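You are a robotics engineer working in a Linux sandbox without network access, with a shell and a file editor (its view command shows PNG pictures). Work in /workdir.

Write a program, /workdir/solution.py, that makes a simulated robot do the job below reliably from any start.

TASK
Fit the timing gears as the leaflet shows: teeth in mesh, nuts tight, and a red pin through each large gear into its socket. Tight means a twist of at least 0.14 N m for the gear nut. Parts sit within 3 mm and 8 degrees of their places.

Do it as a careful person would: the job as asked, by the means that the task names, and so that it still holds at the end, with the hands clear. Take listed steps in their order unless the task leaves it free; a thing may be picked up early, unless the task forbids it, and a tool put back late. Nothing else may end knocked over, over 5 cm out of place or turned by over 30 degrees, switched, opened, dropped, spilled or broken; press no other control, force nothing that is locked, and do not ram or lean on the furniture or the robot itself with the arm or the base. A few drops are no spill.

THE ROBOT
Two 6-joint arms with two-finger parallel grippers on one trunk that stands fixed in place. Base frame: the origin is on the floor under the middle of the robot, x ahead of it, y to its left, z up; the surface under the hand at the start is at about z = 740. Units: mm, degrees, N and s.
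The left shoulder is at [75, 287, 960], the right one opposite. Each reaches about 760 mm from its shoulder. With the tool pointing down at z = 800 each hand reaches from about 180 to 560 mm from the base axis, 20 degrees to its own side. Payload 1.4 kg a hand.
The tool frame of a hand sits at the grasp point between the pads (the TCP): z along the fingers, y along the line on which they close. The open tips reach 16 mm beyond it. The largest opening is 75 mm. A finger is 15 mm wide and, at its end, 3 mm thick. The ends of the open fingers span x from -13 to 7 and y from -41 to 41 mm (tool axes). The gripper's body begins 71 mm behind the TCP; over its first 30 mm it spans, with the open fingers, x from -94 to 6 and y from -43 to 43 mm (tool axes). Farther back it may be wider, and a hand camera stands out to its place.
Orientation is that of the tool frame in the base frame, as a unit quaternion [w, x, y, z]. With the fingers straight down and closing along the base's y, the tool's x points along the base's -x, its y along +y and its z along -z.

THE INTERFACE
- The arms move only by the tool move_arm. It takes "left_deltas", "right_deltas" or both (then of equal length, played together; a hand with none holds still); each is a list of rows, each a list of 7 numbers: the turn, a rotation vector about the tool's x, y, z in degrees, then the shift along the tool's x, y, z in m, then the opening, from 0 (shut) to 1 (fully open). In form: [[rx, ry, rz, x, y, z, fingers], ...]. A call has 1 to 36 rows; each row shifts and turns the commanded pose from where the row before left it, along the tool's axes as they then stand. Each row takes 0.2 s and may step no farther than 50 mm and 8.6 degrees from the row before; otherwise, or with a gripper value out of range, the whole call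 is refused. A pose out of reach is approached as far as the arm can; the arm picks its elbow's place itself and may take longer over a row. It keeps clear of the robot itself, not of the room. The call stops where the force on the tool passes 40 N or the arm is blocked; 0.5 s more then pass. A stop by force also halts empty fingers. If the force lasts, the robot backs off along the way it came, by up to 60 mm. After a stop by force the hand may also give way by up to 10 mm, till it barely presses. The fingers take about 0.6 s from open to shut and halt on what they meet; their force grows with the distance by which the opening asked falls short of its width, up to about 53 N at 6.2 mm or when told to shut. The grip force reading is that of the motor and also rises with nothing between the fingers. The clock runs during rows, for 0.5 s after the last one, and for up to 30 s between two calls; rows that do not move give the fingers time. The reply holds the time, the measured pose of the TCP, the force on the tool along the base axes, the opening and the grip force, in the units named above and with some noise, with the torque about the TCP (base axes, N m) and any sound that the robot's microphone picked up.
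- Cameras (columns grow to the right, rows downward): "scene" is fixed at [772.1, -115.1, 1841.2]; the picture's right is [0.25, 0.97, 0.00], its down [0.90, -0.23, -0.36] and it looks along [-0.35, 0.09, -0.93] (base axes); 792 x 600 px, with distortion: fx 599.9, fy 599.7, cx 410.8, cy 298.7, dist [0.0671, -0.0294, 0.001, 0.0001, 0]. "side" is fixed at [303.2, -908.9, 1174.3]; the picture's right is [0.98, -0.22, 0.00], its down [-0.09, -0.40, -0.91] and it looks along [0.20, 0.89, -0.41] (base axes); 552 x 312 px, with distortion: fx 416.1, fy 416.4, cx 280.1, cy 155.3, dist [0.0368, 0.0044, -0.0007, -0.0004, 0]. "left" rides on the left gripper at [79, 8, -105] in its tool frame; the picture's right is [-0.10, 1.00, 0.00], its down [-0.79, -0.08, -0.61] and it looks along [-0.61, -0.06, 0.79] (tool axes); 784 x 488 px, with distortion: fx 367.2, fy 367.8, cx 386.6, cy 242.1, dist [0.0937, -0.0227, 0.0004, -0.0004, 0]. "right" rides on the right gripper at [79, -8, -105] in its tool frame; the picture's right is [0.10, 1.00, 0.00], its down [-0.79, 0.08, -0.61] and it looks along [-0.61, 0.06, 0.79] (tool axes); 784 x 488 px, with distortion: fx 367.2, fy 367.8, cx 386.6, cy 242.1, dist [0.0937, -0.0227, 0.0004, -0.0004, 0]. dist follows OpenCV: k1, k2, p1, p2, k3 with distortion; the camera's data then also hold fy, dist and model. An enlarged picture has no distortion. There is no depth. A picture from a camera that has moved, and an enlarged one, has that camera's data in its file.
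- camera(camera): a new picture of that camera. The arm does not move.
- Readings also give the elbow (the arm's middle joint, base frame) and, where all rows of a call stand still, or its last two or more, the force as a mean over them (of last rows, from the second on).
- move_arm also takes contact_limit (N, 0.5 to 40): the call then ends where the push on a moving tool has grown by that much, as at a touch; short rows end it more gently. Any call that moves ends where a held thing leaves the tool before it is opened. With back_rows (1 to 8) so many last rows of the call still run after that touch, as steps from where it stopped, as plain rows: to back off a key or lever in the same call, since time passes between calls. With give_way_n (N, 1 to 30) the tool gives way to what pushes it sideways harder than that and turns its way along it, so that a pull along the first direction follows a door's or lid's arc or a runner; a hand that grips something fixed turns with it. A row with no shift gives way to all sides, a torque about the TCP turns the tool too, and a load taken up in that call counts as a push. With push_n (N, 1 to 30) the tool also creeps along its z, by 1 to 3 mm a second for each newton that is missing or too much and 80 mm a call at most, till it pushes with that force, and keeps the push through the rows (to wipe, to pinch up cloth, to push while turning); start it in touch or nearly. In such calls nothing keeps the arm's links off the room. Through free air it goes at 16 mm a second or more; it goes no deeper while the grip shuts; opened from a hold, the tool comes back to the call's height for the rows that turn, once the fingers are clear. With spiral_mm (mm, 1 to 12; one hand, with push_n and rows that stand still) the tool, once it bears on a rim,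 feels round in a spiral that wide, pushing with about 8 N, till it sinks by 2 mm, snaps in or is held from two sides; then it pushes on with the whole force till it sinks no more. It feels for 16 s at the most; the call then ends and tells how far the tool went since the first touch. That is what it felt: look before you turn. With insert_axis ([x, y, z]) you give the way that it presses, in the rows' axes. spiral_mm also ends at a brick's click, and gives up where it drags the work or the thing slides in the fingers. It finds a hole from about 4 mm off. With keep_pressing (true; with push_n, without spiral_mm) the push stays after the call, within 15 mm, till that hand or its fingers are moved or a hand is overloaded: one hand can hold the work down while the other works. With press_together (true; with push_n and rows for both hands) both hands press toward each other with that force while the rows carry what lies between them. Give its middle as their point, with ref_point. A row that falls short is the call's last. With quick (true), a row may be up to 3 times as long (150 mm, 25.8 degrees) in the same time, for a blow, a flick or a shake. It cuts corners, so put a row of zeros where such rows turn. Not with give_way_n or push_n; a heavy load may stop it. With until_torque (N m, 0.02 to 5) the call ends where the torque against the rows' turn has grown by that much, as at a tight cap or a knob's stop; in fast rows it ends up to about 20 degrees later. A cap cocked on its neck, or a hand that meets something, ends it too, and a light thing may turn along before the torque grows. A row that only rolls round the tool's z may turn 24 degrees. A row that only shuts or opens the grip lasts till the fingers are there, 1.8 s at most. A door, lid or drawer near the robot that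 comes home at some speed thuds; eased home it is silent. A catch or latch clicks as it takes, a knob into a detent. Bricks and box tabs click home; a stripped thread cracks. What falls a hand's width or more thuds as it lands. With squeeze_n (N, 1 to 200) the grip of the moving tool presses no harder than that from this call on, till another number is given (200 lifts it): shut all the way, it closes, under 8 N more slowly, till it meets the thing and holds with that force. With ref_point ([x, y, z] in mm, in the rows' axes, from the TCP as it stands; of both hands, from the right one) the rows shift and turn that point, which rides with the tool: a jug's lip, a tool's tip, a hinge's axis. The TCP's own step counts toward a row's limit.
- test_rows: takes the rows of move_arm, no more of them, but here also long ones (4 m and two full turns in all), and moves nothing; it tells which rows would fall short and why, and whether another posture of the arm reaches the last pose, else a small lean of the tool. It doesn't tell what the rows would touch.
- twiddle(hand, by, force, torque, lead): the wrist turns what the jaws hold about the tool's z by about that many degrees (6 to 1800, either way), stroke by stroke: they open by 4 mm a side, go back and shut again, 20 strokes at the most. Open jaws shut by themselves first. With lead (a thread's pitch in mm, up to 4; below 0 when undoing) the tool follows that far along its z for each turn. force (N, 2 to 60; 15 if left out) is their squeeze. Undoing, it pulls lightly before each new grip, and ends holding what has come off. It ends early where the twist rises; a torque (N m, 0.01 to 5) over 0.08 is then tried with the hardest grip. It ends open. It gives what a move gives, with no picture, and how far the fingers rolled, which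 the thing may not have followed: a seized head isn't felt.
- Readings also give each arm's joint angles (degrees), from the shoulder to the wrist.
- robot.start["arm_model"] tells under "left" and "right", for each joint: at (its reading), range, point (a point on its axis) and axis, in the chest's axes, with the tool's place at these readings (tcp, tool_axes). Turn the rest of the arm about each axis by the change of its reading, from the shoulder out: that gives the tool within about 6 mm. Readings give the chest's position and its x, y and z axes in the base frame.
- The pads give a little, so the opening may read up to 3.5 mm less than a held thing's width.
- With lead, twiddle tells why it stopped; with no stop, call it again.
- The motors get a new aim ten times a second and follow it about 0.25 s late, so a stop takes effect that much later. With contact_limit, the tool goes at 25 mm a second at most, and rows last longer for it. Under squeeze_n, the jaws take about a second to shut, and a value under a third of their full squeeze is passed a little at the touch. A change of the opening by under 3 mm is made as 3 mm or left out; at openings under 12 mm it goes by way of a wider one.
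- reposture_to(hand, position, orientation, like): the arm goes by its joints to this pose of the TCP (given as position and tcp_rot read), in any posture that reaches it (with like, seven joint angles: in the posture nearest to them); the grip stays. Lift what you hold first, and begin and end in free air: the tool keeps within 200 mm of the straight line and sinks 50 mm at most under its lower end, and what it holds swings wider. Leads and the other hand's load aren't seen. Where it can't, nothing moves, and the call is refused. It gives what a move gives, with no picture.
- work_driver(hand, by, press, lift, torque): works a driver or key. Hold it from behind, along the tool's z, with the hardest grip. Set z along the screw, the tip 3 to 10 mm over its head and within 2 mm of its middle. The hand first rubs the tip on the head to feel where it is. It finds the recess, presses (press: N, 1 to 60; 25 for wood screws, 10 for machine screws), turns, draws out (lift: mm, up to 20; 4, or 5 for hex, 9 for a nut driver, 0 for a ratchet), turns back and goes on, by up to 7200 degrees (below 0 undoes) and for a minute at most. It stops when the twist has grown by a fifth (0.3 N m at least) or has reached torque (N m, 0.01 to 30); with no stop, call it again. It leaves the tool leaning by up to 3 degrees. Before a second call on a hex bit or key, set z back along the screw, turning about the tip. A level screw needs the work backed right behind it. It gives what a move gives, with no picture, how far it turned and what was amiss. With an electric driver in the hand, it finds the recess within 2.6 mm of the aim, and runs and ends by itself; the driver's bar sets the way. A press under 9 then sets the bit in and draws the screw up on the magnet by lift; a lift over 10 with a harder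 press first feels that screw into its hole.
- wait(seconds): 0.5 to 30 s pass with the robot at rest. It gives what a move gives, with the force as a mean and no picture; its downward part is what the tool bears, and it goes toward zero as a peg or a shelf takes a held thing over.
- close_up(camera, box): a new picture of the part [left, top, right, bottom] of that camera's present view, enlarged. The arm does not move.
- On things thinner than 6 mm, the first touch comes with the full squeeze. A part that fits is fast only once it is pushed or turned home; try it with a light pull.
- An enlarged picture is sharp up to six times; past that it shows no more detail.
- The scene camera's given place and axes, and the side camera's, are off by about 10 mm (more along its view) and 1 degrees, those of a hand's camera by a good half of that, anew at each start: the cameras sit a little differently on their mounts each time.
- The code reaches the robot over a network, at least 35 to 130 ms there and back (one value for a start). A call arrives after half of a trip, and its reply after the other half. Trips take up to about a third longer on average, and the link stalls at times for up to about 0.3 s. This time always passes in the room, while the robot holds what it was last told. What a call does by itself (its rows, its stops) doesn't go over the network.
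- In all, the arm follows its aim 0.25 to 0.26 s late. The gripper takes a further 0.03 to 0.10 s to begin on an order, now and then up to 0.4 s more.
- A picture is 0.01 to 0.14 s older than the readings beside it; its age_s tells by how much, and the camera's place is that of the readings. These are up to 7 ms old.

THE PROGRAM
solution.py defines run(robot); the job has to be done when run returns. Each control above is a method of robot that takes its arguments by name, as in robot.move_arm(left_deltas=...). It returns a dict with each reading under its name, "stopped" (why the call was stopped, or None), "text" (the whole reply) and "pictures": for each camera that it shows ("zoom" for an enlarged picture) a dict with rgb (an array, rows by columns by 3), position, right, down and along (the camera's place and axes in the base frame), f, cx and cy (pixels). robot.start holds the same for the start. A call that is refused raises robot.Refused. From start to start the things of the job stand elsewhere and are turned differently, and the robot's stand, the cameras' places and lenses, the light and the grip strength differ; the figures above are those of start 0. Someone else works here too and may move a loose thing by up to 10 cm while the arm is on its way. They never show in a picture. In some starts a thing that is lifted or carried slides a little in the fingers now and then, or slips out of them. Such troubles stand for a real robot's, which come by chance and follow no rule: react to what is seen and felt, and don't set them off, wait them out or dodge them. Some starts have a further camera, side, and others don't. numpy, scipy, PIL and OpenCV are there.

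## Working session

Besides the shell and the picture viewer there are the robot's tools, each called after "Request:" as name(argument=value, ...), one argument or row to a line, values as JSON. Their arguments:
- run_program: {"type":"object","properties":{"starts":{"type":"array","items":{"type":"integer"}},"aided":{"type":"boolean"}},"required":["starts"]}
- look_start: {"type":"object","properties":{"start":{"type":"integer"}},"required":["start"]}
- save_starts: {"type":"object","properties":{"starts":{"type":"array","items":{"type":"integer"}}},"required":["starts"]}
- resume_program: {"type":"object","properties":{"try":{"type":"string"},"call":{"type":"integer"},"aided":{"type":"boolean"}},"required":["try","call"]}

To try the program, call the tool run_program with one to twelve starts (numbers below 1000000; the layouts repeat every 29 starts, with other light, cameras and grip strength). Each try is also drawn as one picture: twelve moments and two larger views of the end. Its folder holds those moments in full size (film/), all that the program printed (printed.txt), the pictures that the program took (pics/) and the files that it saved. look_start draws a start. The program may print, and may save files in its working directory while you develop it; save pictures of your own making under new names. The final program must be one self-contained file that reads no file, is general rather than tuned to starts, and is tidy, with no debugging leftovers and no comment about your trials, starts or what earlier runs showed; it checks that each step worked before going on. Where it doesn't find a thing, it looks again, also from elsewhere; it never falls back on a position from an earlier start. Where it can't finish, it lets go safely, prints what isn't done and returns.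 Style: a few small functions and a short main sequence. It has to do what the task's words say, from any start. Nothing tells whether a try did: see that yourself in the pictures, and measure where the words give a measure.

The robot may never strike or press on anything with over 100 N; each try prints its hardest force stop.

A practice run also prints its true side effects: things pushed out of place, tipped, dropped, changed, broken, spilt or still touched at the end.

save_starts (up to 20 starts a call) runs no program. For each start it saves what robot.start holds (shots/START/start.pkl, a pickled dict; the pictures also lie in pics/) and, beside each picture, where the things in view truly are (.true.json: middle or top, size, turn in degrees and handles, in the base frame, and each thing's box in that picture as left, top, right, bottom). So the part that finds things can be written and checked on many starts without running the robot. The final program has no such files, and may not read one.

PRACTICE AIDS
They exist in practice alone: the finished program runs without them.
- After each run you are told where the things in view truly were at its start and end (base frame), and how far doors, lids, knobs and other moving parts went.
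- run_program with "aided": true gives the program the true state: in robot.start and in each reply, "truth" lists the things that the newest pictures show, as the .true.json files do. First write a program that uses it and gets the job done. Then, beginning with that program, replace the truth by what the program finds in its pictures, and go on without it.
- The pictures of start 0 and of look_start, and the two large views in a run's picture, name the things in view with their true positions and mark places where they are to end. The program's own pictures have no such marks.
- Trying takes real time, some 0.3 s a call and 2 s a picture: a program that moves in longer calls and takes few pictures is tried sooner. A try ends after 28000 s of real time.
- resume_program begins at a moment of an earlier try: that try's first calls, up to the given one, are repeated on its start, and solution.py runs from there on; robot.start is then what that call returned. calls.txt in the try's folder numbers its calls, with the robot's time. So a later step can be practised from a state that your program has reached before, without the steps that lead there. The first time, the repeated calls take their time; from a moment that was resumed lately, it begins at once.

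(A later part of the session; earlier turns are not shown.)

```bash
cd /workdir; cat src/a_geom.py src/b_shape.py src/c_parts.py src/d_vision.py
```

```text
import itertools
from contextlib import suppress

import cv2
import numpy as np
from scipy.linalg import block_diag
from scipy.spatial.transform import Rotation

# Lengths are in mm and angles in degrees. The world frame is the base frame, raised to the table top.
TABLE = 740.0
X, Y, Z = np.eye(3)
inv, norm = np.linalg.inv, np.linalg.norm


class Trouble(Exception):
    """A step has not worked."""


# ---------------------------------------------------------------- geometry

def rot(axis, angle=1.0):
    return cv2.Rodrigues(np.radians(angle) * np.asarray(axis, float))[0]


def pose(R=np.eye(3), p=(0, 0, 0)):
    T = np.eye(4)
    T[:3, :3], T[:3, 3] = R, p
    return T


def shift(p):
    return pose(p=p)


def upright(p, yaw=0.0):
    return pose(rot(Z, yaw), p)


def nudge(v):
    """The motion with shift v[:3] and rotation vector v[3:]."""
    return pose(rot(v[3:]), v[:3])


def twist(T):
    """The inverse of nudge."""
    return np.r_[T[:3, 3], np.degrees(cv2.Rodrigues(T[:3, :3].copy())[0].ravel())]


def apply(T, points):
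    return np.asarray(points) @ T[:3, :3].T + T[:3, 3]


def polar(r, angle, z=0.0):
    a = np.radians(angle)
    return np.stack(np.broadcast_arrays(r * np.cos(a), r * np.sin(a), z), -1)


def bearing(v):
    return np.degrees(np.arctan2(v[1], v[0]))


def wrap(angle, period=360.0):
    return (angle + period / 2) % period - period / 2


def yaw_of(T):
    return bearing(T[:3, 1]) - 90


def tilt_of(T):
    return np.degrees(np.arccos(np.clip(T[..., 2, 2], -1, 1)))


def lies(T):
    """Whether a part at T lies on its side."""
    return 60 < tilt_of(T) < 150


def about(point, R):
    return pose(R, point - R @ point)


def slope(function, x):
    """How the pose function(x) moves, in its own frame, with each element of x."""
    back = inv(function(x))
    return np.stack([twist(back @ function(x + 0.02 * e)) / 0.02 for e in np.eye(len(x))], 1)


# ---------------------------------------------------------------- shapes

class Shape:
    """The edges of a thing, and the upright rings (x, y, inner r, outer r, low z, high z) that it fills."""

    def __init__(self):
        self.points, self.tangents, self.faces = np.zeros((0, 3)), np.zeros((0, 3)), np.zeros((0, 2, 3))
        self.walls, self.rings = np.zeros((0, 6)), np.zeros((0, 6))

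    def add(self, points, tangents, faces=0):
        """Adds points of edges; faces are the normals of the two surfaces that meet there."""
        self.points, self.tangents = np.vstack([self.points, points]), np.vstack([self.tangents, tangents])
        self.faces = np.vstack([self.faces, np.broadcast_to(faces, (len(points), 2, 3))])
        return self

    def circle(self, r, z, at=(0, 0), count=32, slopes=((0, 0), (0, 0))):
        angles = (np.arange(count) + 0.5) * 360 / count
        faces = np.stack([polar(dz, angles, -dr) for dr, dz in slopes], 1)
        return self.add(polar(r, angles, z) + [*at, 0], polar(1, angles + 90), faces)

    def path(self, corners, spacing):
        corners = np.asarray(corners, float)
        for a, b in zip(corners, corners[1:]):
            count = max(1, round(norm(b - a) / spacing))
            steps = (np.arange(count)[:, None] + 0.5) / count
            self.add(a + steps * (b - a), np.tile((b - a) / norm(b - a), (count, 1)))
        return self

    def solid(self, inner, outer, low, high, at=(0, 0)):
        self.rings = np.vstack([self.rings, [*at, inner or -1, outer, low, high]])
        return self

    def lathe(self, profile, bore=0, at=(0, 0), smooth=()):
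        """A turned body; its (r, z) profile has a sharp edge at each corner that is not listed as smooth."""
        slopes = [(1, 0), *np.diff(profile, axis=0), (-1, 0)]
        for k, (r, z) in enumerate(profile):
            if k not in smooth:
                self.circle(r, z, at, slopes=slopes[k:k + 2])
        for (r0, z0), (r1, z1) in zip(profile, profile[1:]):
            if z1 > z0:
                self.solid(bore, min(r0, r1), z0, z1, at)
            if z1 > z0 + 3:
                self.walls = np.vstack([self.walls, [*at, r0, z0, r1, z1]])
        return self

    def edges(self, eye):
        """The sharp edges, and the outlines that the round walls show to this eye."""
        facing = np.einsum('nfi,ni->nf', self.faces, eye - self.points).max(1) >= 0
        points, tangents = [self.points[facing]], [self.tangents[facing]]
        steps = np.arange(1, 7)[:, None] / 7
        for x, y, r0, z0, r1, z1 in self.walls:
            ray = eye[:2] - (x, y)
            level = r0 + (r1 - r0) * (eye[2] - z0) / (z1 - z0)
            half = np.degrees(np.arccos(np.clip(level / norm(ray), -1, 1)))
            for angle in (bearing(ray) - half, bearing(ray) + half):
                low, high = polar(r0, angle, z0), polar(r1, angle, z1)
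                points.append(low + steps * (high - low) + [x, y, 0])
                tangents.append(np.tile((high - low) / norm(high - low), (6, 1)))
        return np.vstack(points), np.vstack(tangents)


def hidden(points, eye, rings, slack=0.15):
    """Which of the points the rings hide from the eye."""
    x, y, inner, outer, low, high = rings.T
    ray = eye - points
    rise = np.where(abs(ray[:, 2:]) < 1e-6, 1e-6, ray[:, 2:])
    a, b = (np.clip((z - points[:, 2:]) / rise, 0, 1) for z in (low + slack, high - slack))
    enter, leave = np.minimum(a, b), np.maximum(a, b)
    px, py, dx, dy = points[:, :1] - x, points[:, 1:2] - y, ray[:, :1], ray[:, 1:2]
    nearest = np.clip(-(px * dx + py * dy) / (dx * dx + dy * dy + 1e-9), enter, leave)
    r0, r1, r2 = (np.hypot(px + t * dx, py + t * dy) for t in (nearest, enter, leave))
    return ((leave > enter) & (r0 < outer - slack) & (np.maximum(r1, r2) > inner + slack)).any(1)


# ---------------------------------------------------------------- the case, the parts and the hand

# Places on the case are given from the idler's stud.
STUDS = {'cam': (26.1, 71.9), 'idler': (0, 0), 'pump': (26.1, -71.9), 'crank': (-55.6, 0)}
SOCKETS = {'cam': (36.95, 96.55), 'pump': (34.1, -97.6)}
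LUGS = [(-97, -6.9), (-25.7, 105.3), (27, 134.8), (66, 120.5), (87.1, -84.9), (47.7, -131), (-12, -120.9)]
FLOOR, SOCKET_TOP, BOSS, SHOULDER, NUT_SEAT, THREAD_START, STUD_TIP = 8.1, 16.2, 17.6, 42.1, 46.2, 55.5, 62.0
FACE, HUB_TOP, PIN_CIRCLE, NUT_TOP, RACK_TOP, THREAD_PITCH = 11.0, 24.0, 27.0, 12.65, 12.0, 1.5


def case_shape():
    shape = Shape()
    for at in STUDS.values():
        shape.lathe([(15.9, FLOOR), (14.4, BOSS), (8.9, BOSS), (8.9, 40.2), (7.5, SHOULDER), (4.9, SHOULDER),
                     (4.9, 61), (3.95, STUD_TIP)], at=at, smooth=(5, 6))
    for at in SOCKETS.values():
        shape.lathe([(7.8, FLOOR), (7.8, SOCKET_TOP)], 4.1, at).circle(4.1, SOCKET_TOP, at)
    for at in LUGS:
        shape.circle(7, 17, at, 16).circle(3.1, 16.2, at, 12).solid(4, 7, 0, 17, at)
    half = np.vstack([polar(59.2, np.arange(10, 131, 20), 16.6) + [*STUDS['cam'], 0],
                      polar(38, np.array([150, 170]), 16.6) + [*STUDS['crank'], 0]])
    return shape.path(np.vstack([half, half[::-1] * [1, -1, 1], half[:1]]), 3.5)


def gear_shape(teeth, hub, bore):
    """A tooth lies on the x axis."""
    shape = Shape().lathe([(hub, FACE), (hub, 23.15), (hub - 0.82, HUB_TOP)], bore)
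    shape.circle(bore + 1.2, HUB_TOP).circle(bore, 22.7)
    radii = np.array([-3.95, 0, 3, 3, 0, -3.95]) + 1.5 * teeth
    tooth = np.degrees(np.array([-2.35, -2.06, -0.68, 0.68, 2.06, 2.35]) / radii)
    corners = polar(np.tile(radii, teeth), (np.arange(teeth)[:, None] * 360 / teeth + tooth).ravel(), FACE)
    return shape.path(np.vstack([corners, corners[:1]]), 2.5).solid(bore, radii[0], 0, FACE)


def nut_shape():
    """A flat faces along the y axis."""
    shape = Shape().lathe([(10.25, 0), (10.25, 1.1)]).circle(6, 0).circle(5.18, NUT_TOP).solid(5, 8.5, 0, NUT_TOP)
    corners = polar(9.815, np.arange(7) * 60, NUT_TOP)
    for corner in corners[:6]:
        shape.path([corner - 10 * Z, corner], 1.25)
    return shape.path(corners, 1.5)


class Kind:
    """A kind of part, standing on its frame's origin."""

    def __init__(self, name, count, shape, bulk, face, width, pinch, weight, period=0.0, tilts=()):
        self.name, self.count, self.shape, self.weight = name, count, shape, weight
        self.bulk = bulk  # the cylinders (radius, top) that hold it
        self.radius, self.height = np.max(bulk, 0)
        self.face = face  # the height of the edges that tell it from above
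        self.width, self.pinch = width, pinch  # its width, and the fingertips' height, in a grip
        self.period = period  # the least turn after which its outline is the same; 0 if it is round
        self.tilts = tilts  # those at which it can rest when it has fallen over

    def stance(self, tilt, spin):
        """The pose in which it rests on the table's origin, tipped toward x."""
        R = rot(Y, tilt) @ rot(Z, spin)
        return pose(R, (-R[0, 2] * self.height / 2, 0, -(self.shape.points @ R[2]).min(initial=0)))

    def any_way(self, at):
        """The poses that it may have at this place: upright, or fallen over in any way."""
        return [upright((*at[:2], 0), yaw) @ self.stance(tilt, self.period / 2)
                for tilt in (0, *self.tilts) for yaw in (range(0, 360, 20) if tilt % 180 else [0])]

    def turns(self, poses):
        """The poses, each turned in as many ways as it takes to find how the part is turned."""
        return [T @ upright((0, 0, 0), k * self.period / 3)
                for T in poses for k in ((0, 1, -1) if self.period else (0,))]


def gear_kind(name, count, teeth, hub, bore):
    bulk = [(1.5 * teeth + 3, FACE), (hub, HUB_TOP)]
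    return Kind(name, count, gear_shape(teeth, hub, bore), bulk, FACE, 2 * hub, 13.5, teeth ** 2 / 175, 360 / teeth)


CASE = case_shape()
LARGE = gear_kind('large gear', 2, 28, 14.95, 9.15)
LARGE.shape.circle(7.42, FACE, (PIN_CIRCLE, 0)).circle(4.3, FACE, (PIN_CIRCLE, 0))
IDLER = gear_kind('idler gear', 1, 23, 16.93, 12.15)
CRANK = gear_kind('crank gear', 1, 14, 14.95, 9.15)
BUSH = Kind('bush', 1, Shape().lathe([(11.93, 0.6), (11.93, 23.15), (11.15, 24)], 9.2).circle(9.97, 24),
            [(12, 24)], 24, 24, 10, 0.4, tilts=[90])
WASHER = Kind('washer', 4, Shape().lathe([(13.5, 0), (13.9, 0.4), (13.9, 3.6), (13.5, 4)], 5.4).circle(6.35, 4),
              [(14, 4)], 4, 28, -2, 0.15)
NUT = Kind('nut', 4, nut_shape(), [(10, 13)], NUT_TOP, 17, 4, 0.2, 60, tilts=[95, 180])
PIN_PROFILE = [(2.65, 0), (3.9, 1.65), (3.9, 24.9), (6.87, 24.9), (6.87, 49.95), (5.42, 52)]
PIN = Kind('pin', 2, Shape().lathe(PIN_PROFILE, smooth=(2,)), [(7, 52)], 52, 14, 38, 0.2, tilts=[90])
KINDS = LARGE, IDLER, CRANK, PIN, BUSH, WASHER, NUT
GEARS = {'cam': LARGE, 'idler': IDLER, 'pump': LARGE, 'crank': CRANK}

# A finger's cross-sections: z, rear x and thickness. Its front lies at FINGER_FRONT.
FINGER = [(16, -6.3, 3), (-11, -30, 7.6), (-26, -48, 13.6), (-42, -75, 21), (-60, -94, 29)]
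FINGER_FRONT = 5.1
# What stands out farthest, seen from the side: the camera, the fingertips and the fingers' backs.
HAND_PROFILE = np.array([(99, 0, -116, 1), (FINGER_FRONT, 0, 16, 1), *((rear, 0, z, 1) for z, rear, _ in FINGER)])


def finger_outline(opening):
    shape = Shape()
    for side in (1, -1):
        pad = [(-27, 0.3, -8), (-7.3, 0, 15)], [(-5.3, 0, 16), (4.1, 0, 16)]
        back = [(FINGER_FRONT, thickness, z) for z, _, thickness in FINGER[:3]]
        for line in (*pad, back, [(FINGER_FRONT, 0.3, 16), (FINGER_FRONT, 2.2, 16)]):
            shape.path((np.array(line) + [0, opening / 2, 0]) * [1, side, 1], 1.0)
    return shape


def finger_blocks(opening):
    """The corners of the convex blocks that the two fingers are made of."""
    rims = np.array([[(FINGER_FRONT, 0, z), (FINGER_FRONT, thickness, z), (rear, 3, z), (rear, 0, z)]
                     for z, rear, thickness in FINGER]) + [0, opening / 2, 0]
    return [np.vstack(pair) * [1, side, 1] for side in (1, -1) for pair in zip(rims, rims[1:])]


class Part:
    """A part at its pose T. Its shade is its brightness beside the table's."""

    def __init__(self, kind, T):
        self.kind, self.T, self.shade = kind, T, 1.0

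    def middle(self):
        return apply(self.T, self.kind.height / 2 * Z)

    def hulls(self):
        """Points on the rims of the cylinders that hold the part, in its own frame."""
        return [np.vstack([polar(r, np.arange(0, 360, 20), z) for z in (0, top)]) for r, top in self.kind.bulk]

    def rings(self):
        """Upright cylinders that hold the part."""
        rings = []
        for hull in self.hulls():
            points = apply(self.T, hull)
            middle, heights = points.mean(0)[:2], points[:, 2]
            rings.append([*middle, -1, norm(points[:, :2] - middle, axis=1).max(), heights.min(), heights.max()])
        return rings


# ---------------------------------------------------------------- vision

GOOD_FIT = 0.45  # the share of a shape's edges that a picture has to show
FIXED = [0.1] * 3 + [0.03] * 3  # how far a thing may be from a pose that is known


class View:
    """An enlarged picture, in which shapes are fitted to the edges. M is a thing's pose in the camera's frame."""

    def __init__(self, picture):
        self.rgb, self.f = np.asarray(picture['rgb']), picture['f']
        self.centre = np.array([picture['cx'], picture['cy']])
        self.size = np.array(self.rgb.shape[1::-1])
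        axes = Rotation.from_matrix(np.array([picture[k] for k in ('right', 'down', 'along')]).T)
        self.given = pose(axes.as_matrix(), np.array(picture['position']) - TABLE * Z)
        self.covered = np.zeros(self.rgb.shape[:2], np.uint8)
        self.cache = {}

    def pixels(self, points):
        return points[..., :2] / np.maximum(points[..., 2:], 5) * self.f + self.centre

    def cover(self, points, margin=1.0):
        """Leaves out what lies behind the hull of these points."""
        hull = cv2.convexHull(np.round(self.pixels(points)).astype(np.int32))
        cv2.fillConvexPoly(self.covered, hull, 1)
        cv2.polylines(self.covered, [hull], True, 1, 3 + int(2 * margin * self.f / max(points[:, 2].mean(), 100)))

    def shows(self, points):
        uv = self.pixels(points)
        inside = (uv > 4).all(-1) & (uv < self.size - 5).all(-1) & (points[..., 2] > 20)
        u, v = np.moveaxis(np.clip(uv, 0, self.size - 1).astype(int), -1, 0)
        return inside & (self.covered[v, u] == 0)

    def colours(self, points):
        u, v = self.pixels(points[self.shows(points)]).round().astype(int).T
        return cv2.blur(self.rgb, (3, 3))[v, u].astype(float)

    def gradients(self, shrink, blur):
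        if (shrink, blur) not in self.cache:
            small = cv2.resize(self.rgb, None, fx=1 / shrink, fy=1 / shrink, interpolation=cv2.INTER_AREA)
            tone = cv2.GaussianBlur(16 * np.sqrt(small.astype(np.float32) + 8), (0, 0), blur)
            self.cache[shrink, blur] = cv2.Sobel(tone, -1, 1, 0) / 8, cv2.Sobel(tone, -1, 0, 1) / 8
        return self.cache[shrink, blur]

    def grain(self, shrink):
        """The direction of the edges as a doubled angle (cosine, sine), fading where they are faint."""
        if shrink not in self.cache:
            gx, gy = self.gradients(shrink, 0.7)
            power = (gx * gx + gy * gy).sum(2) + 30
            self.cache[shrink] = np.dstack([(gx * gx - gy * gy).sum(2) / power, 2 * (gx * gy).sum(2) / power])
        return self.cache[shrink]

    def outline(self, shape, M, screen):
        """The visible edge points of a shape, with their normals in the picture."""
        eye = inv(M)[:3, 3]
        points, tangents = shape.edges(eye)
        keep = np.flatnonzero(self.shows(apply(M, points)))
        keep = keep[~hidden(points[keep], eye, shape.rings) & ~screen(points[keep])]
        cells = np.round(self.pixels(apply(M, points[keep])) * norm(eye) / self.f / 0.8)
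        keep = keep[np.sort(np.unique(cells, axis=0, return_index=True)[1])]  # where points crowd, one counts
        seen = apply(M, points[keep])
        along = self.pixels(seen + 0.1 * tangents[keep] @ M[:3, :3].T) - self.pixels(seen)
        return points[keep], along[:, ::-1] * [1, -1] / (norm(along, axis=1, keepdims=True) + 1e-9)

    def motion(self, M, points):
        """The pixels of the points, and how they move with a nudge of the thing."""
        uv = self.pixels(apply(M, points))
        return uv, np.stack([self.pixels(apply(M @ nudge(0.01 * e), points)) - uv for e in np.eye(6)], -1) / 0.01

    def nearest_edges(self, uv, normals, reach):
        """For each point: how far along its normal the picture has an edge, and how clear that is."""
        steps = np.arange(-np.ceil(reach) - 1, np.ceil(reach) + 1.1, 0.5)
        at = (uv[:, None] + steps[:, None] * normals[:, None]).astype(np.float32)
        gx, gy = (cv2.remap(g, at, None, cv2.INTER_CUBIC) for g in self.gradients(1, 1.0 if reach < 5 else 1.6))
        nx, ny = normals[:, None, :1], normals[:, None, 1:]
        edge = norm(gx * nx + gy * ny, axis=-1) - norm(gx * ny - gy * nx, axis=-1)
        before, middle, after = edge[:, :-2], edge[:, 1:-1], edge[:, 2:]
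        peaks = np.where((middle >= before) & (middle > after) & (middle > 1), middle, 0)
        best = (np.sqrt(peaks) * np.exp(-1.4 * (steps[1:-1] / reach) ** 2)).argmax(1)
        a, b, c, peak = (values[np.arange(len(uv)), best] for values in (before, middle, after, peaks))
        fraction = np.clip(0.25 * (a - c) / np.minimum(a - 2 * b + c, -1e-6), -0.5, 0.5)
        return steps[best + 1] + fraction, np.minimum(peak / 6, 1)

    def search(self, shape, M, spread, screen):
        """A rough search within the covariance spread: (score, pose, step in pixels, the spread that is left)."""
        points, normals = self.outline(shape, M, screen)
        if len(points) < 20:
            return -1.0, M, 1, spread
        every = len(points) // 300 + 1
        points, normals = points[::every], normals[::every]
        uv, moves = self.motion(M, points)
        modes = moves @ np.linalg.cholesky(spread)
        reach = 3 * norm(modes.mean(0), 2) + 4
        bends = modes - modes.mean(0)
        _, sizes, ways = np.linalg.svd(bends.reshape(-1, 6) / np.sqrt(len(uv)), full_matrices=False)
        step = int(np.clip(max(reach / 24, sizes[0] / 4, self.f / norm(M[:3, 3]) / 2.5) + 0.5, 1, 8))
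        half = int(min(reach / step, 40))
        pad = half + 30
        padded = np.pad(self.grain(step), ((pad, pad), (pad, pad), (0, 0)))
        windows = np.lib.stride_tricks.sliding_window_view(padded, (2 * half + 1,) * 2, (0, 1))
        wanted = np.c_[normals[:, 0] ** 2 - normals[:, 1] ** 2, 2 * normals.prod(1)].astype(np.float32) / len(uv)
        offsets = np.stack(np.meshgrid(*[np.arange(-half, half + 1) * step] * 2), -1)
        penalty = 0.04 * (offsets ** 2).sum(-1) / reach ** 2
        counts = [min(int(2.5 * size / (1.2 * step) + 0.5), 7) for size in sizes[:2]]
        best = -1.0, uv
        for amounts in itertools.product(*[np.arange(-n, n + 1) * 2.5 / (n + 0.5) for n in counts]):
            bent = uv + bends @ (amounts @ ways[:2])
            cells = np.round((bent + 0.5) / step - 0.5).astype(int) + 30
            u, v = np.clip(cells, 0, np.array(windows.shape[1::-1]) - 1).T
            scores = np.tensordot(wanted, windows[v, u], 2) - penalty - 0.004 * np.dot(amounts, amounts)
            if scores.max() > best[0]:
                best = scores.max(), bent + offsets.reshape(-1, 2)[scores.argmax()]
        found = M
        for _ in range(2):
            uv, moves = self.motion(found, points)
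            moves, trust = moves.reshape(-1, 6), 4 / len(uv) / step ** 2
            left = inv(trust * moves.T @ moves + inv(spread))
            pull = trust * moves.T @ (best[1] - uv).ravel() - inv(spread) @ twist(inv(M) @ found)
            found = found @ nudge(left @ pull)
        return best[0], found, step, left

    def fit(self, shape, M, spread, screen):
        """The pose near M at which the shape lies best on the edges: (score, pose, information matrix)."""
        score, found, step, left = self.search(shape, M, spread, screen)
        if step > 3:
            score, found, step, _ = self.search(shape, found, inv(inv(9 * left) + inv(spread)), screen)
        for k, reach in enumerate([2 * step + 2, 2 * step + 1, step + 2, step + 1.5, 2, 2]):
            if k % 3 == 0:
                points, normals = self.outline(shape, found, screen)
            if score < 0 or len(points) < 20:
                return 0.0, M, np.zeros((6, 6))
            uv, moves = self.motion(found, points)
            gaps, clear = self.nearest_edges(uv, normals, reach)
            moves, change = (moves * normals[..., None]).sum(1), np.zeros(6)
            home = inv(spread) @ twist(inv(M) @ found)
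            for _ in range(5):
                weights = clear / (1 + ((gaps - moves @ change) / (0.3 * reach)) ** 2) * (2 / reach) ** 3
                information = moves.T @ (moves * weights[:, None])
                change = np.linalg.solve(information + inv(spread), moves.T @ (weights * gaps) - home)
            found = found @ nudge(change)
        tolerance = max(0.9, 0.13 * self.f / norm(found[:3, 3]))
        return np.mean(clear * (abs(gaps - moves @ change) < tolerance)), found, information
```

```bash
cd /workdir; cat src/e_camera.py src/f_arm.py; cat dev/wrap.py
```

```text
class Camera:
    """A camera whose true pose is learnt from what it sees: pose(x), for errors x with covariance P."""

    def __init__(self, robot, name):
        self.robot, self.name = robot, name
        picture = robot.start['pictures'][name]
        self.whole, self.barrel = View(picture), picture.get('dist', [0])[0]
        self.x, self.P = np.zeros(6), np.diag(np.square([8, 8, 14, 1, 1, 1.0]))

    def pose(self, x=None):
        return self.whole.given @ nudge(self.x if x is None else x)

    def look(self, point, radius):
        """An enlarged picture of the ball of this radius around a point."""
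        seen, size = apply(inv(self.pose()), point), self.whole.size
        ray = seen[:2] / max(seen[2], 20)
        middle = self.whole.centre + self.whole.f * ray * (1 + self.barrel * min(ray @ ray, 1))
        half = size / 2 * np.clip(2 * radius * self.whole.f * (1 + ray @ ray) / max(norm(seen), 20) / size[1], 1 / 6, 1)
        middle = np.clip(middle, half, size - half)
        box = [float(v) for v in (*(middle - half), *(middle + half))]
        return View(self.robot.close_up(camera=self.name, box=box)['pictures']['zoom'])

    def locate(self, view, shape, guesses, sigma, rings=(), held=False):
        """Fits a shape that is expected at one of the guesses, give or take sigma, among the rings: (score, pose).

        The poses lie in the world, or in the tool's frame if the thing is held. A good fit calibrates the camera.
        """
        eye, count = self.eye if held else self.pose, len(self.x)
        start, P = np.r_[self.x, np.zeros(6)], block_diag(self.P, np.diag(np.square(sigma)))
        fits, here = [], self.pose()
        for guess in guesses:
            def place(x, guess=guess, middle=shift(apply(guess, shape.points.mean(0)))):
                return inv(eye(x[:count])) @ middle @ nudge(x[count:]) @ inv(middle) @ guess

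            def screen(points, T=here @ place(start)):
                return hidden(apply(T, points), here[:3, 3], np.reshape(rings, (-1, 6)))
            G = slope(place, start)
            fits.append((*view.fit(shape, place(start), G @ P @ G.T + 1e-4 * np.eye(6), screen), place))
        score, found, information, place = max(fits, key=lambda fit: fit[0])
        information = information @ inv(np.eye(6) + np.diag(np.square([0.1] * 3 + [0.05] * 3)) @ information)
        rough = np.where(np.greater(sigma, 0.5), 10, 1)  # a rough guess at the thing tells nothing about the camera
        x, P = start, block_diag(self.P, np.diag(np.square(rough * sigma)))
        for _ in range(2):
            G = slope(place, x)
            gain = P @ G.T @ information @ inv(np.eye(6) + G @ P @ G.T @ information)
            x = start + gain @ (twist(inv(place(x)) @ found) + G @ (x - start))
        if score >= GOOD_FIT:
            P = P - gain @ G @ P
            self.x, self.P = x[:count], (P + P.T)[:count, :count] / 2
        return score, eye(x[:count]) @ place(x)


# ---------------------------------------------------------------- the arms

LINKS = [(0, 0, 0), (20, 0, 0), (0, 0, 264), (-60, 0, 245), (0, 0, 74.1), (0, 0, 0)]
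TOOL = np.array([44, 0, 166.2])
LIMITS = np.array([[-148, -88, 0, -88, 2, -118], [173, 118, 175, 88, 178, 118]], float)
STRAIGHT = np.degrees(np.arctan2(60, 245))  # the angle of a straight elbow
FRICTION = np.array([0.17, 0.38, 0.19, 0.14, 0.18, 0.21])  # degrees by which a joint trails its aim
SOFTNESS = np.array([0.72, 0.72, 0.72, 4.5, 5.7, 5.7])  # degrees by which a joint yields to 1 N m

# What is learnt of an arm: where its base is; each joint's zero, sag, play and passing error; its camera's mount.
BASE, ZERO, SAG, PLAY, PASSING, MOUNT = slice(0, 3), *(slice(k, k + 6) for k in range(3, 33, 6))
PASSING_SIGMA = np.array([0.1, 0.06, 0.08, 0.12, 0.15, 0.15])
ARM_MEAN = np.r_[[0] * 9, 0, 0.05, 0.05, 0.1, 0.1, 0, 0.15, 0, 0, 0, 0.1, 0.1, [0] * 12]
ARM_SIGMA = np.r_[25, 25, 2, [2.2] * 6, 0.01, 0.08, 0.1, 0.3, 0.3, 0.3, 0.1, 0.03, 0.05, 0.05, 0.15, 0.15,
                  PASSING_SIGMA, 4, 4, 6, 0.4, 0.4, 0.4]


def tool_turn(yaw, pitch):
    """The fingers point down, tipped toward yaw by pitch, and close along a level line."""
    return rot(Z, yaw) @ rot(Y, 180 - pitch)


def leverage(joints, point):
    """The torque on each joint from a weight of 1 N at the point."""
    arms, axes = point - joints[:, 0], joints[:, 1]
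    return (arms[:, 0] * axes[:, 1] - arms[:, 1] * axes[:, 0]) / 1000


def eased(start, path):
    """Adds points to a path so that the heavy joints go slowly, and more so at its ends; else the arm keeps swaying."""
    points = np.array([start, *path])
    travel = np.r_[0, np.cumsum(abs(np.diff(points, axis=0))[:, :4].max(1) + 1e-6)]
    marks = [0]
    for goal in travel[1:]:
        while marks[-1] < goal:
            pace = min(7, 2 + marks[-1] / 2, 1 + (travel[-1] - marks[-1]) / 3)
            marks.append(goal - (goal - marks[-1]) * (1 - 1 / np.ceil((goal - marks[-1]) / pace)))
    return np.stack([np.interp(marks[1:], travel, joint) for joint in points.T], 1)


class Arm(Camera):
    """An arm and its camera. Poses are true ones in the world; q are the joint angles as the motors read them."""

    def __init__(self, robot, name):
        super().__init__(robot, name)
        self.side = 1 if name == 'left' else -1
        self.root = np.array([60, 300 * self.side, 960 - TABLE])
        self.axes = np.array([-self.side * Z, Y, Y, Y, -self.side * X, -self.side * Z])
        self.x, self.P = ARM_MEAN.copy(), np.diag(ARM_SIGMA ** 2)
        self.lean, self.droop, self.load, self.swaying = np.zeros(6), np.zeros(3), 0.0, False
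        self.order = self.read(robot.start)
        self.q, self.opening = self.solve(self.order), min(self.width, 75)
        self.mount = inv(self.order) @ self.whole.given
        self.terms = self.error_terms(self.q, self.lean)
        self.part, self.hold = None, np.eye(4)  # what the hand holds, and its pose in the tool's frame

    def chain(self, q):
        """The tool's pose, and each joint's place and axis."""
        R, p, joints = np.eye(3), self.root, []
        for link, axis, angle in zip(LINKS, self.axes, q - [0, 0, 0, 0, 90, 0]):
            p, R = p + R @ link, R @ rot(axis, angle)
            joints.append((p, R @ axis))
        return pose(R, p + R @ TOOL), np.array(joints)

    def solve(self, T):
        """The joint angles of the nominal arm for tool poses; out of reach, the elbow is all but straight."""
        wrist = T[..., :3, 3] - T[..., :3, :3] @ TOOL - self.root
        swing = np.arctan2(wrist[..., 1], wrist[..., 0])
        cos, sin = np.cos(swing)[..., None], np.sin(swing)[..., None]
        out, across = cos * T[..., 0, :3] + sin * T[..., 1, :3], cos * T[..., 1, :3] - sin * T[..., 0, :3]
        pitch = np.arctan2(out[..., 2], T[..., 2, 2]) % (2 * np.pi)
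        r, z = norm(wrist[..., :2], axis=-1) - 20 - 74.1 * np.sin(pitch), wrist[..., 2] - 74.1 * np.cos(pitch)
        upper, fore = 264, np.hypot(245, 60)
        bend = np.arccos(np.clip((r * r + z * z - upper ** 2 - fore ** 2) / (2 * upper * fore), -1, 0.993))
        shoulder = np.arctan2(r, z) - np.arctan2(fore * np.sin(bend), upper + fore * np.cos(bend))
        elbow = bend + np.radians(STRAIGHT)
        side, roll = np.arcsin(np.clip(-across[..., 2], -1, 1)), np.arctan2(across[..., 0], across[..., 1])
        angles = [-self.side * swing, shoulder, elbow, pitch - shoulder - elbow, -self.side * side, -self.side * roll]
        return np.degrees(np.stack(angles, -1)) + [0, 0, 0, 0, 90, 0]

    def error_terms(self, q, lean):
        """The matrix that gives the joints' errors from x."""
        T, joints = self.chain(q)
        places = joints[:, 0]
        weights = [(1, 15, places[1:3].mean(0)), (2, 10, places[2:4].mean(0)), (3, 9, places[4]),
                   (5, 7, places[5] + 80 * T[:3, 2]), (5, self.load, T[:3, 3])]
        torques = sum(weight * leverage(joints, at) * (np.arange(6) <= last) for last, weight, at in weights)
        terms = np.zeros((6, len(self.x)))
        terms[:, ZERO] = terms[:, PASSING] = np.eye(6)
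        terms[:, SAG], terms[:, PLAY] = np.diag(torques), -np.diag(lean)
        return terms

    def tool(self, x=None):
        x = self.x if x is None else x
        return shift(x[BASE]) @ self.chain(self.q + self.terms @ x)[0]

    def eye(self, x=None):
        """The camera's pose in the tool's frame."""
        return self.mount @ nudge((self.x if x is None else x)[MOUNT])

    def pose(self, x=None):
        return self.tool(x) @ self.eye(x)

    def held(self):
        return self.tool() @ self.hold

    def lowest(self, T):
        """The height of what hangs lowest with the tool at T."""
        tips = [(0, y, 16) for y in (-self.opening / 2, self.opening / 2)]
        load = [apply(self.hold, hull) for hull in self.part.hulls()] if self.part else []
        return apply(T, np.vstack([tips, *load]))[:, 2].min()

    def rough_readings(self, T):
        return self.solve(shift(-self.x[BASE]) @ T) - self.x[ZERO]

    def readings_for(self, T):
        """The readings at which the tool, coming from where it is, is truly at T."""
        true = self.solve(shift(-self.x[BASE]) @ T)
        lean = np.clip(self.lean + (true - self.q - self.terms @ self.x) / 0.15, -1, 1)
        return true - self.error_terms(true, lean) @ self.x

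    def read(self, reply):
        w, *xyz = reply[self.name + '_tcp_rot']
        self.width = reply[self.name + '_width']
        return pose(Rotation.from_quat([*xyz, w]).as_matrix(), np.array(reply[self.name + '_position']) - TABLE * Z)

    def moved(self, path):
        """Notes that the joints have gone along this path."""
        travel = 0
        for q in path:
            self.lean = np.clip(self.lean + (q - self.q) / 0.15, -1, 1)
            travel, self.q = travel + abs(q - self.q), q
        self.swaying |= travel[:4].max() > 3
        fade = np.ones(len(self.x))
        fade[PASSING] = np.exp(-travel / 10 - 0.3 * np.minimum(travel, 0.5))
        self.x, self.P = fade * self.x, np.outer(fade, fade) * self.P
        self.P[PASSING, PASSING] += np.diag(PASSING_SIGMA ** 2 * (1 - fade[PASSING] ** 2))
        self.terms = self.error_terms(self.q, self.lean)

    def come_to_rest(self):
        """Waits till the arm has stopped swaying, which would put a picture off."""
        for _ in range(5):
            before, reading = self.chain(self.q)[0], self.read(self.robot.wait(seconds=0.5))
            self.moved([self.solve(reading)])
            if norm((reading - before)[:3, 3]) < 0.35:
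                break
        self.swaying = False

    def look(self, point, radius):
        if self.swaying:
            self.come_to_rest()
        view = super().look(point, radius)
        self.moved([self.solve(view.given @ inv(self.mount))])
        for block in finger_blocks(self.width):
            view.cover(apply(inv(self.eye()), block))
        view.cover(apply(inv(self.eye()), list(itertools.product((6, -94), (-70, 70), (-55, -75)))))
        return view

    def locate(self, *arguments, held=False):
        """Where a fit is poor, tries whether the arm is farther off than it was thought to be."""
        x, P = self.x, self.P
        score, T = super().locate(*arguments, held=held)
        if score < 0.65 and not held:
            kept, self.x, self.P = (self.x, self.P), x, P + np.diag(0.2 * ARM_SIGMA) ** 2
            wider = super().locate(*arguments)
            if wider[0] > max(score + 0.1, 0.55):
                return wider
            self.x, self.P = kept
        return score, T

    def aim(self, q):
        """Where to aim the soft joints so that they come to q, bearing the load; a load below 0 presses down."""
        T, joints = self.chain(q)
        return q - np.clip(SOFTNESS * self.load * leverage(joints, apply(T, 12 * Z)), -9, 9)

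    def order_to(self, q):
        """The rows that bring the commanded pose to these joint angles."""
        goal = self.chain(self.solve(shift(self.droop) @ self.chain(q)[0]))[0]
        step, self.order = twist(inv(self.order) @ goal), goal
        count = int(max(norm(step[:3]) / 48, norm(step[3:]) / 8.4)) + 1
        ways = [rot(step[3:], -k / count) @ step[:3] / count / 1000 for k in range(count)]
        return [[float(v) for v in (*step[3:] / count, *way, self.opening / 75)] for way in ways]

    def rows(self, path):
        """Rows along a path of readings, with each joint aimed ahead by as much as friction holds it back."""
        rows, push, before = [], np.zeros(6), self.q
        for q in eased(self.q, path):
            push, before = np.clip(push + (q - before) / 0.08, -1, 1), q
            rows += self.order_to(self.aim(q) + FRICTION * push)
        return rows

    def rest(self, count):
        return [[0, 0, 0, 0, 0, 0, float(self.opening / 75)]] * count

    def send(self, rows, path=(), **options):
        """Runs the rows; tells whether they ran to their end."""
        for first in range(0, len(rows), 36):
            reply = self.robot.move_arm(**{self.name + '_deltas': rows[first:first + 36]}, **options)
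            reading = self.read(reply)
            cut_short = bool(reply['stopped']) or 'out of reach' in reply['text']
            if cut_short:
                break
        self.moved([*([] if cut_short else path[:-1]), self.solve(reading)])
        if cut_short:
            self.order = reading
        return not cut_short

    def follow(self, path, free=True, rest=0, **options):
        """Goes along a path of readings. In free air, what the joints fall short by is made up for from then on."""
        done = self.send(self.rows(path) + self.rest(rest), path, **options)
        if done and free:
            self.droop += 0.3 * (self.chain(path[-1])[0] - self.chain(self.q)[0])[:3, 3]
        return done

    def sweep(self, start, goal, stride=32.0, turn=6.5):
        """A straight path in joint space, cut into rows."""
        poses = [self.chain(q)[0] for q in np.linspace(start, goal, 7)]
        steps = [twist(inv(a) @ b) for a, b in zip(poses, poses[1:])]
        count = 6 * max(max(norm(step[:3]) / stride, norm(step[3:]) / turn) for step in steps)
        return list(np.linspace(start, goal, int(count) + 2)[1:])

    def line(self, start, goal, stride=15.0, turn=6.0):
        """A straight path of the tool, cut into rows."""
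        spin, way = twist(inv(start) @ goal)[3:], goal[:3, 3] - start[:3, 3]
        count = int(max(norm(way) / stride, norm(spin) / turn)) + 1
        return [self.readings_for(pose(start[:3, :3] @ rot(spin, k / count), start[:3, 3] + way * k / count))
                for k in range(1, count + 1)]

    def go(self, T, stride=15.0, **options):
        return self.follow(self.line(self.tool(), T, stride), **options)

    def settle(self, T, within):
        """Goes to T and corrects till the fingertips are that near it; tells by how much they miss it."""
        for tries in range(5):
            miss = norm((apply(self.tool(), 12 * Z) - apply(T, 12 * Z)) * [1, 1, 0.5])
            if miss < within or tries == 4:
                return miss
            self.go(T)

    def grip(self, opening, rest=3, **options):
        self.opening = opening
        self.send(self.rest(rest), **options)


# ======================= DEV =======================
import pickle, time, os, traceback
np.set_printoptions(suppress=True, precision=2, linewidth=220)
LOG = []; DEV = dict(depth=0, n=0, t=0, bench=None, step=0, fits={})
class Rec:
    def __init__(s, robot): s.r = robot; s.start = robot.start; s.Refused = robot.Refused
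    def __getattr__(s, name):
        if name.startswith('__') or name == 'r': raise AttributeError(name)
        f = getattr(s.r, name)
        def g(**k):
            t = time.time(); r = f(**k); DEV['n'] += 1; s.last = r; DEV['t'] = r.get('t', DEV['t'])
            LOG.append((name, '', k, {**r, 'pictures': {n: {a: b for a, b in p.items() if a != 'rgb'} for n, p in r.get('pictures', {}).items()}}, time.time() - t))
            if name != 'close_up':
                tail = [l for l in r['text'].split('\n') if ':' not in l[:32] or 'sound' in l or 'stopped' in l]
                tail = [l for l in tail if l.strip() and 'joints allow' not in l]
                if tail: say('!!', ' / '.join(tail)[:260])
            return r
        return g
def say(*a):
    with open('log.txt', 'a') as f: print('[%d t%.0f]' % (DEV['n'], DEV['t']), ' ' * DEV['depth'], *a, file=f)
def brief(a):
    if isinstance(a, Part): return a.kind.name + '@' + brief(a.T)
    if isinstance(a, (Camera, Kind)): return a.name
    if isinstance(a, np.ndarray) and a.shape == (4, 4): return '(%.1f %.1f %.1f y%.1f t%.1f)' % (*a[:3, 3], wrap(yaw_of(a)), tilt_of(a))
    if isinstance(a, (float, np.floating)): return '%.2f' % a
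    if isinstance(a, tuple): return '(' + ' '.join(map(brief, a)) + ')'
    if isinstance(a, (str, int, bool, np.bool_)): return str(a)
    return ''
def rel(T): return brief(inv(DEV['bench'].case) @ T)
def traced(name, after=None, before=False):
    f = globals()[name]
    def g(*a, **k):
        if before: say('>', name, *map(brief, a)); DEV['depth'] += 1
        try: r = f(*a, **k)
        except Trouble as e:
            if not hasattr(e, 'told'): e.told = 1; say('TROUBLE in', name, e)
            raise
        finally: DEV['depth'] -= before
        if after: say(name, after(r, *a))
        return r
    g.__name__ = name; globals()[name] = g
def axis(arm, goal):
    H = arm.held(); return 'off %s z %.1f tilt %s yaw %.1f' % ((H - goal)[:2, 3], H[2, 3], np.degrees(H[:2, 2]), wrap(yaw_of(H) - yaw_of(goal)))
traced('inspect', lambda r, b, c, p, s, *g: '%s %s %.2f%s' % (c.name, brief(p), r, ' case:' + rel(p.T) if gap(p.middle(), b.tray()) < 0 else ''))
traced('plan_move', lambda r, b, p, g: '%s pick %s goal %s tool %s direct %s' % (r[0].name, brief(p.T @ r[1]), brief(r[2]), brief(r[2] @ r[1]), r[3]))
traced('plan_strokes', lambda r, *a: brief(tuple(r)))
traced('height_seen', lambda r, b, arm, goal: axis(arm, goal))
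traced('press', lambda r, arm, poses, force=0: '%.1f n%d at %s F %s' % (force, len(poses), rel(arm.held()), arm.robot.last[arm.name + '_wrist_force']))
traced('grasp_part', lambda r, b, arm, p, g: 'width %.1f off %s' % (arm.width, twist(inv(p.T @ g) @ arm.tool())))
traced('stroke', lambda r, arm, nut, *a: '%s %s z %.1f tip %s' % (brief(r), a[3:], nut.T[2, 3], apply(arm.tool(), 16 * Z) - nut.T[:3, 3]))
traced('survey', lambda r, b: 'missing %s clutter %d places %d shades %s' % ([(k.name, b.missing(k)) for k in KINDS if b.missing(k)], len(b.clutter), (b.places[:, 2] > 40).sum(), [round(p.shade, 2) for p in b.parts() if p.kind is LARGE]), True)
traced('see_gears', lambda r, b: 'timing %s' % [round(float(timing_error(b, s)), 1) for s in SOCKETS if s in b.fitted])
traced('calibrate', lambda r, b, a: '%s base %s zero %s mount %s' % (a.name, a.x[BASE], a.x[ZERO], a.x[MOUNT]), True)
traced('plan_drawing', lambda r, *a: brief(r) + str(r and r[2]))
for _n in 'draw_near enter drive_home leave set_down free_hands sits bring search time_gears'.split(): traced(_n, None, True)
for _n in 'swing check_grip see_held'.split(): traced(_n)
_locate = Camera.locate
def _locate_told(cam, view, shape, guesses, sigma, rings=(), held=False):
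    before = cam.tool() if isinstance(cam, Arm) else cam.pose(); DEV['best'] = None
    s, T = _locate(cam, view, shape, guesses, sigma, rings, held)
    after = cam.tool() if isinstance(cam, Arm) else cam.pose()
    if shape is CASE: say('case %s %.2f innov %s' % (cam.name, s, (after - before)[:3, 3]))
    elif held: say('held %.2f moved %s' % (s, np.r_[apply(T, shape.points.mean(0)) - apply(guesses[0], shape.points.mean(0)), twist(T @ inv(guesses[0]))[3:]]))
    elif s < GOOD_FIT: say('poor fit %.2f' % s, brief(guesses[0]))
    _, out, screen = DEV['best']; n = DEV['n']; DEV['fits'][n] = DEV['fits'].get(n, 0) + 1
    if os.path.basename(os.path.dirname(os.getcwd())) == 'runs' or os.environ.get('OV'):
        os.makedirs('ov', exist_ok=True)
        im = ((view.rgb / 255.) ** 0.7 * 255).astype(np.uint8); im[view.covered > 0, 2] //= 2
        P, nr = view.outline(shape, out[1], screen)
        if len(P):
            uv = view.pixels(apply(out[1], P)); g, c = view.nearest_edges(uv, nr, 2)
            for u, ok in zip(uv, (abs(g) < 0.9) & (c > 0.5)): cv2.circle(im, tuple(int(a) for a in np.round(u * 16)), 18, (0, 255, 0) if ok else (255, 0, 255), -1, cv2.LINE_AA, 4)
        cv2.putText(im, '%d %.2f' % (n, out[0]), (5, 25), 0, 0.8, (255, 255, 0), 2); cv2.imwrite('ov/%04d_%d.jpg' % (n, DEV['fits'][n]), im[..., ::-1], [1, 80])
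    return s, T
Camera.locate = _locate_told
_fit = View.fit
def _fit_kept(view, shape, M, spread, screen):
    out = _fit(view, shape, M, spread, screen)
    if DEV.get('best') is None or out[0] > DEV['best'][0]: DEV['best'] = out[0], out, screen
    return out
View.fit = _fit_kept
def freeze(b):
    parts = b.parts(); ix = lambda p: None if p is None else parts.index(p)
    return dict(n=DEV['n'], step=DEV['step'], start=DEV['start'], parts=[(p.kind.name, {k: v for k, v in p.__dict__.items() if k != 'kind'}) for p in parts], loose=[ix(p) for p in b.loose], fitted={k: ix(p) for k, p in b.fitted.items()},
                cams=[{k: ix(v) if k == 'part' else v for k, v in c.__dict__.items() if k not in ('robot', 'whole')} for c in (b.scene, *b.arms)], rest={k: v for k, v in b.__dict__.items() if k not in ('scene', 'arms', 'loose', 'fitted')})
def thaw(b, S):
    parts = [Part(next(k for k in KINDS if k.name == n), None) for n, d in S['parts']]
    for p, (n, d) in zip(parts, S['parts']): p.__dict__.update(d)
    b.loose = [parts[k] for k in S['loose']]; b.fitted = {k: parts[v] for k, v in S['fitted'].items()}; b.__dict__.update(S['rest'])
    for c, d in zip((b.scene, *b.arms), S['cams']): c.__dict__.update({k: parts[v] if k == 'part' and v is not None else v for k, v in d.items()})
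_attempt = attempt
def attempt(bench, step, *a):
    S = freeze(bench); S['start'] = None
    pickle.dump(S, open('state_%02d.pkl' % DEV['step'], 'wb')); say('=====', DEV['step'], step.__name__, *map(brief, a), 'real %.0f cpu %.0f' % (time.time() - DEV['t0'], time.process_time())); DEV['step'] += 1
    if step.__name__ in SKIP: return SKIP[step.__name__](bench, *a)
    def counted(*x):
        try: return step(*x)
        except Trouble as e: print('T%d[%d] %s' % (DEV['step'] - 1, DEV['n'], e)); say('FAILED', e); raise
    return _attempt(bench, counted, *a)
SKIP = {}; RESUME = None; LAST = 99
_run, _Bench = run, Bench
def run(robot):
    global STEPS, Bench
    robot = Rec(robot); DEV['t0'] = time.time(); S = None
    if RESUME:
        folder, k = RESUME; S = pickle.load(open('/workdir/runs/%s/state_%02d.pkl' % (folder, k), 'rb')); robot.start = pickle.load(open('/workdir/runs/%s/start.pkl' % folder, 'rb')); DEV['n'], DEV['step'] = S['n'], k
    DEV['start'] = None; pickle.dump(robot.start, open('start.pkl', 'wb'))
    STEPS = STEPS[DEV['step']:LAST]
    def Bench(r):
        DEV['bench'] = b = _Bench(r)
        if S: thaw(b, S)
        return b
    try: _run(robot); say('END'); print('end', DEV['step'], 'calls', DEV['n'], 'real %.0f' % (time.time() - DEV['t0']))
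    except Exception: say(traceback.format_exc()); print(traceback.format_exc()[-500:])
    finally: pickle.dump((robot.start, LOG), open('log.pkl', 'wb'))
```

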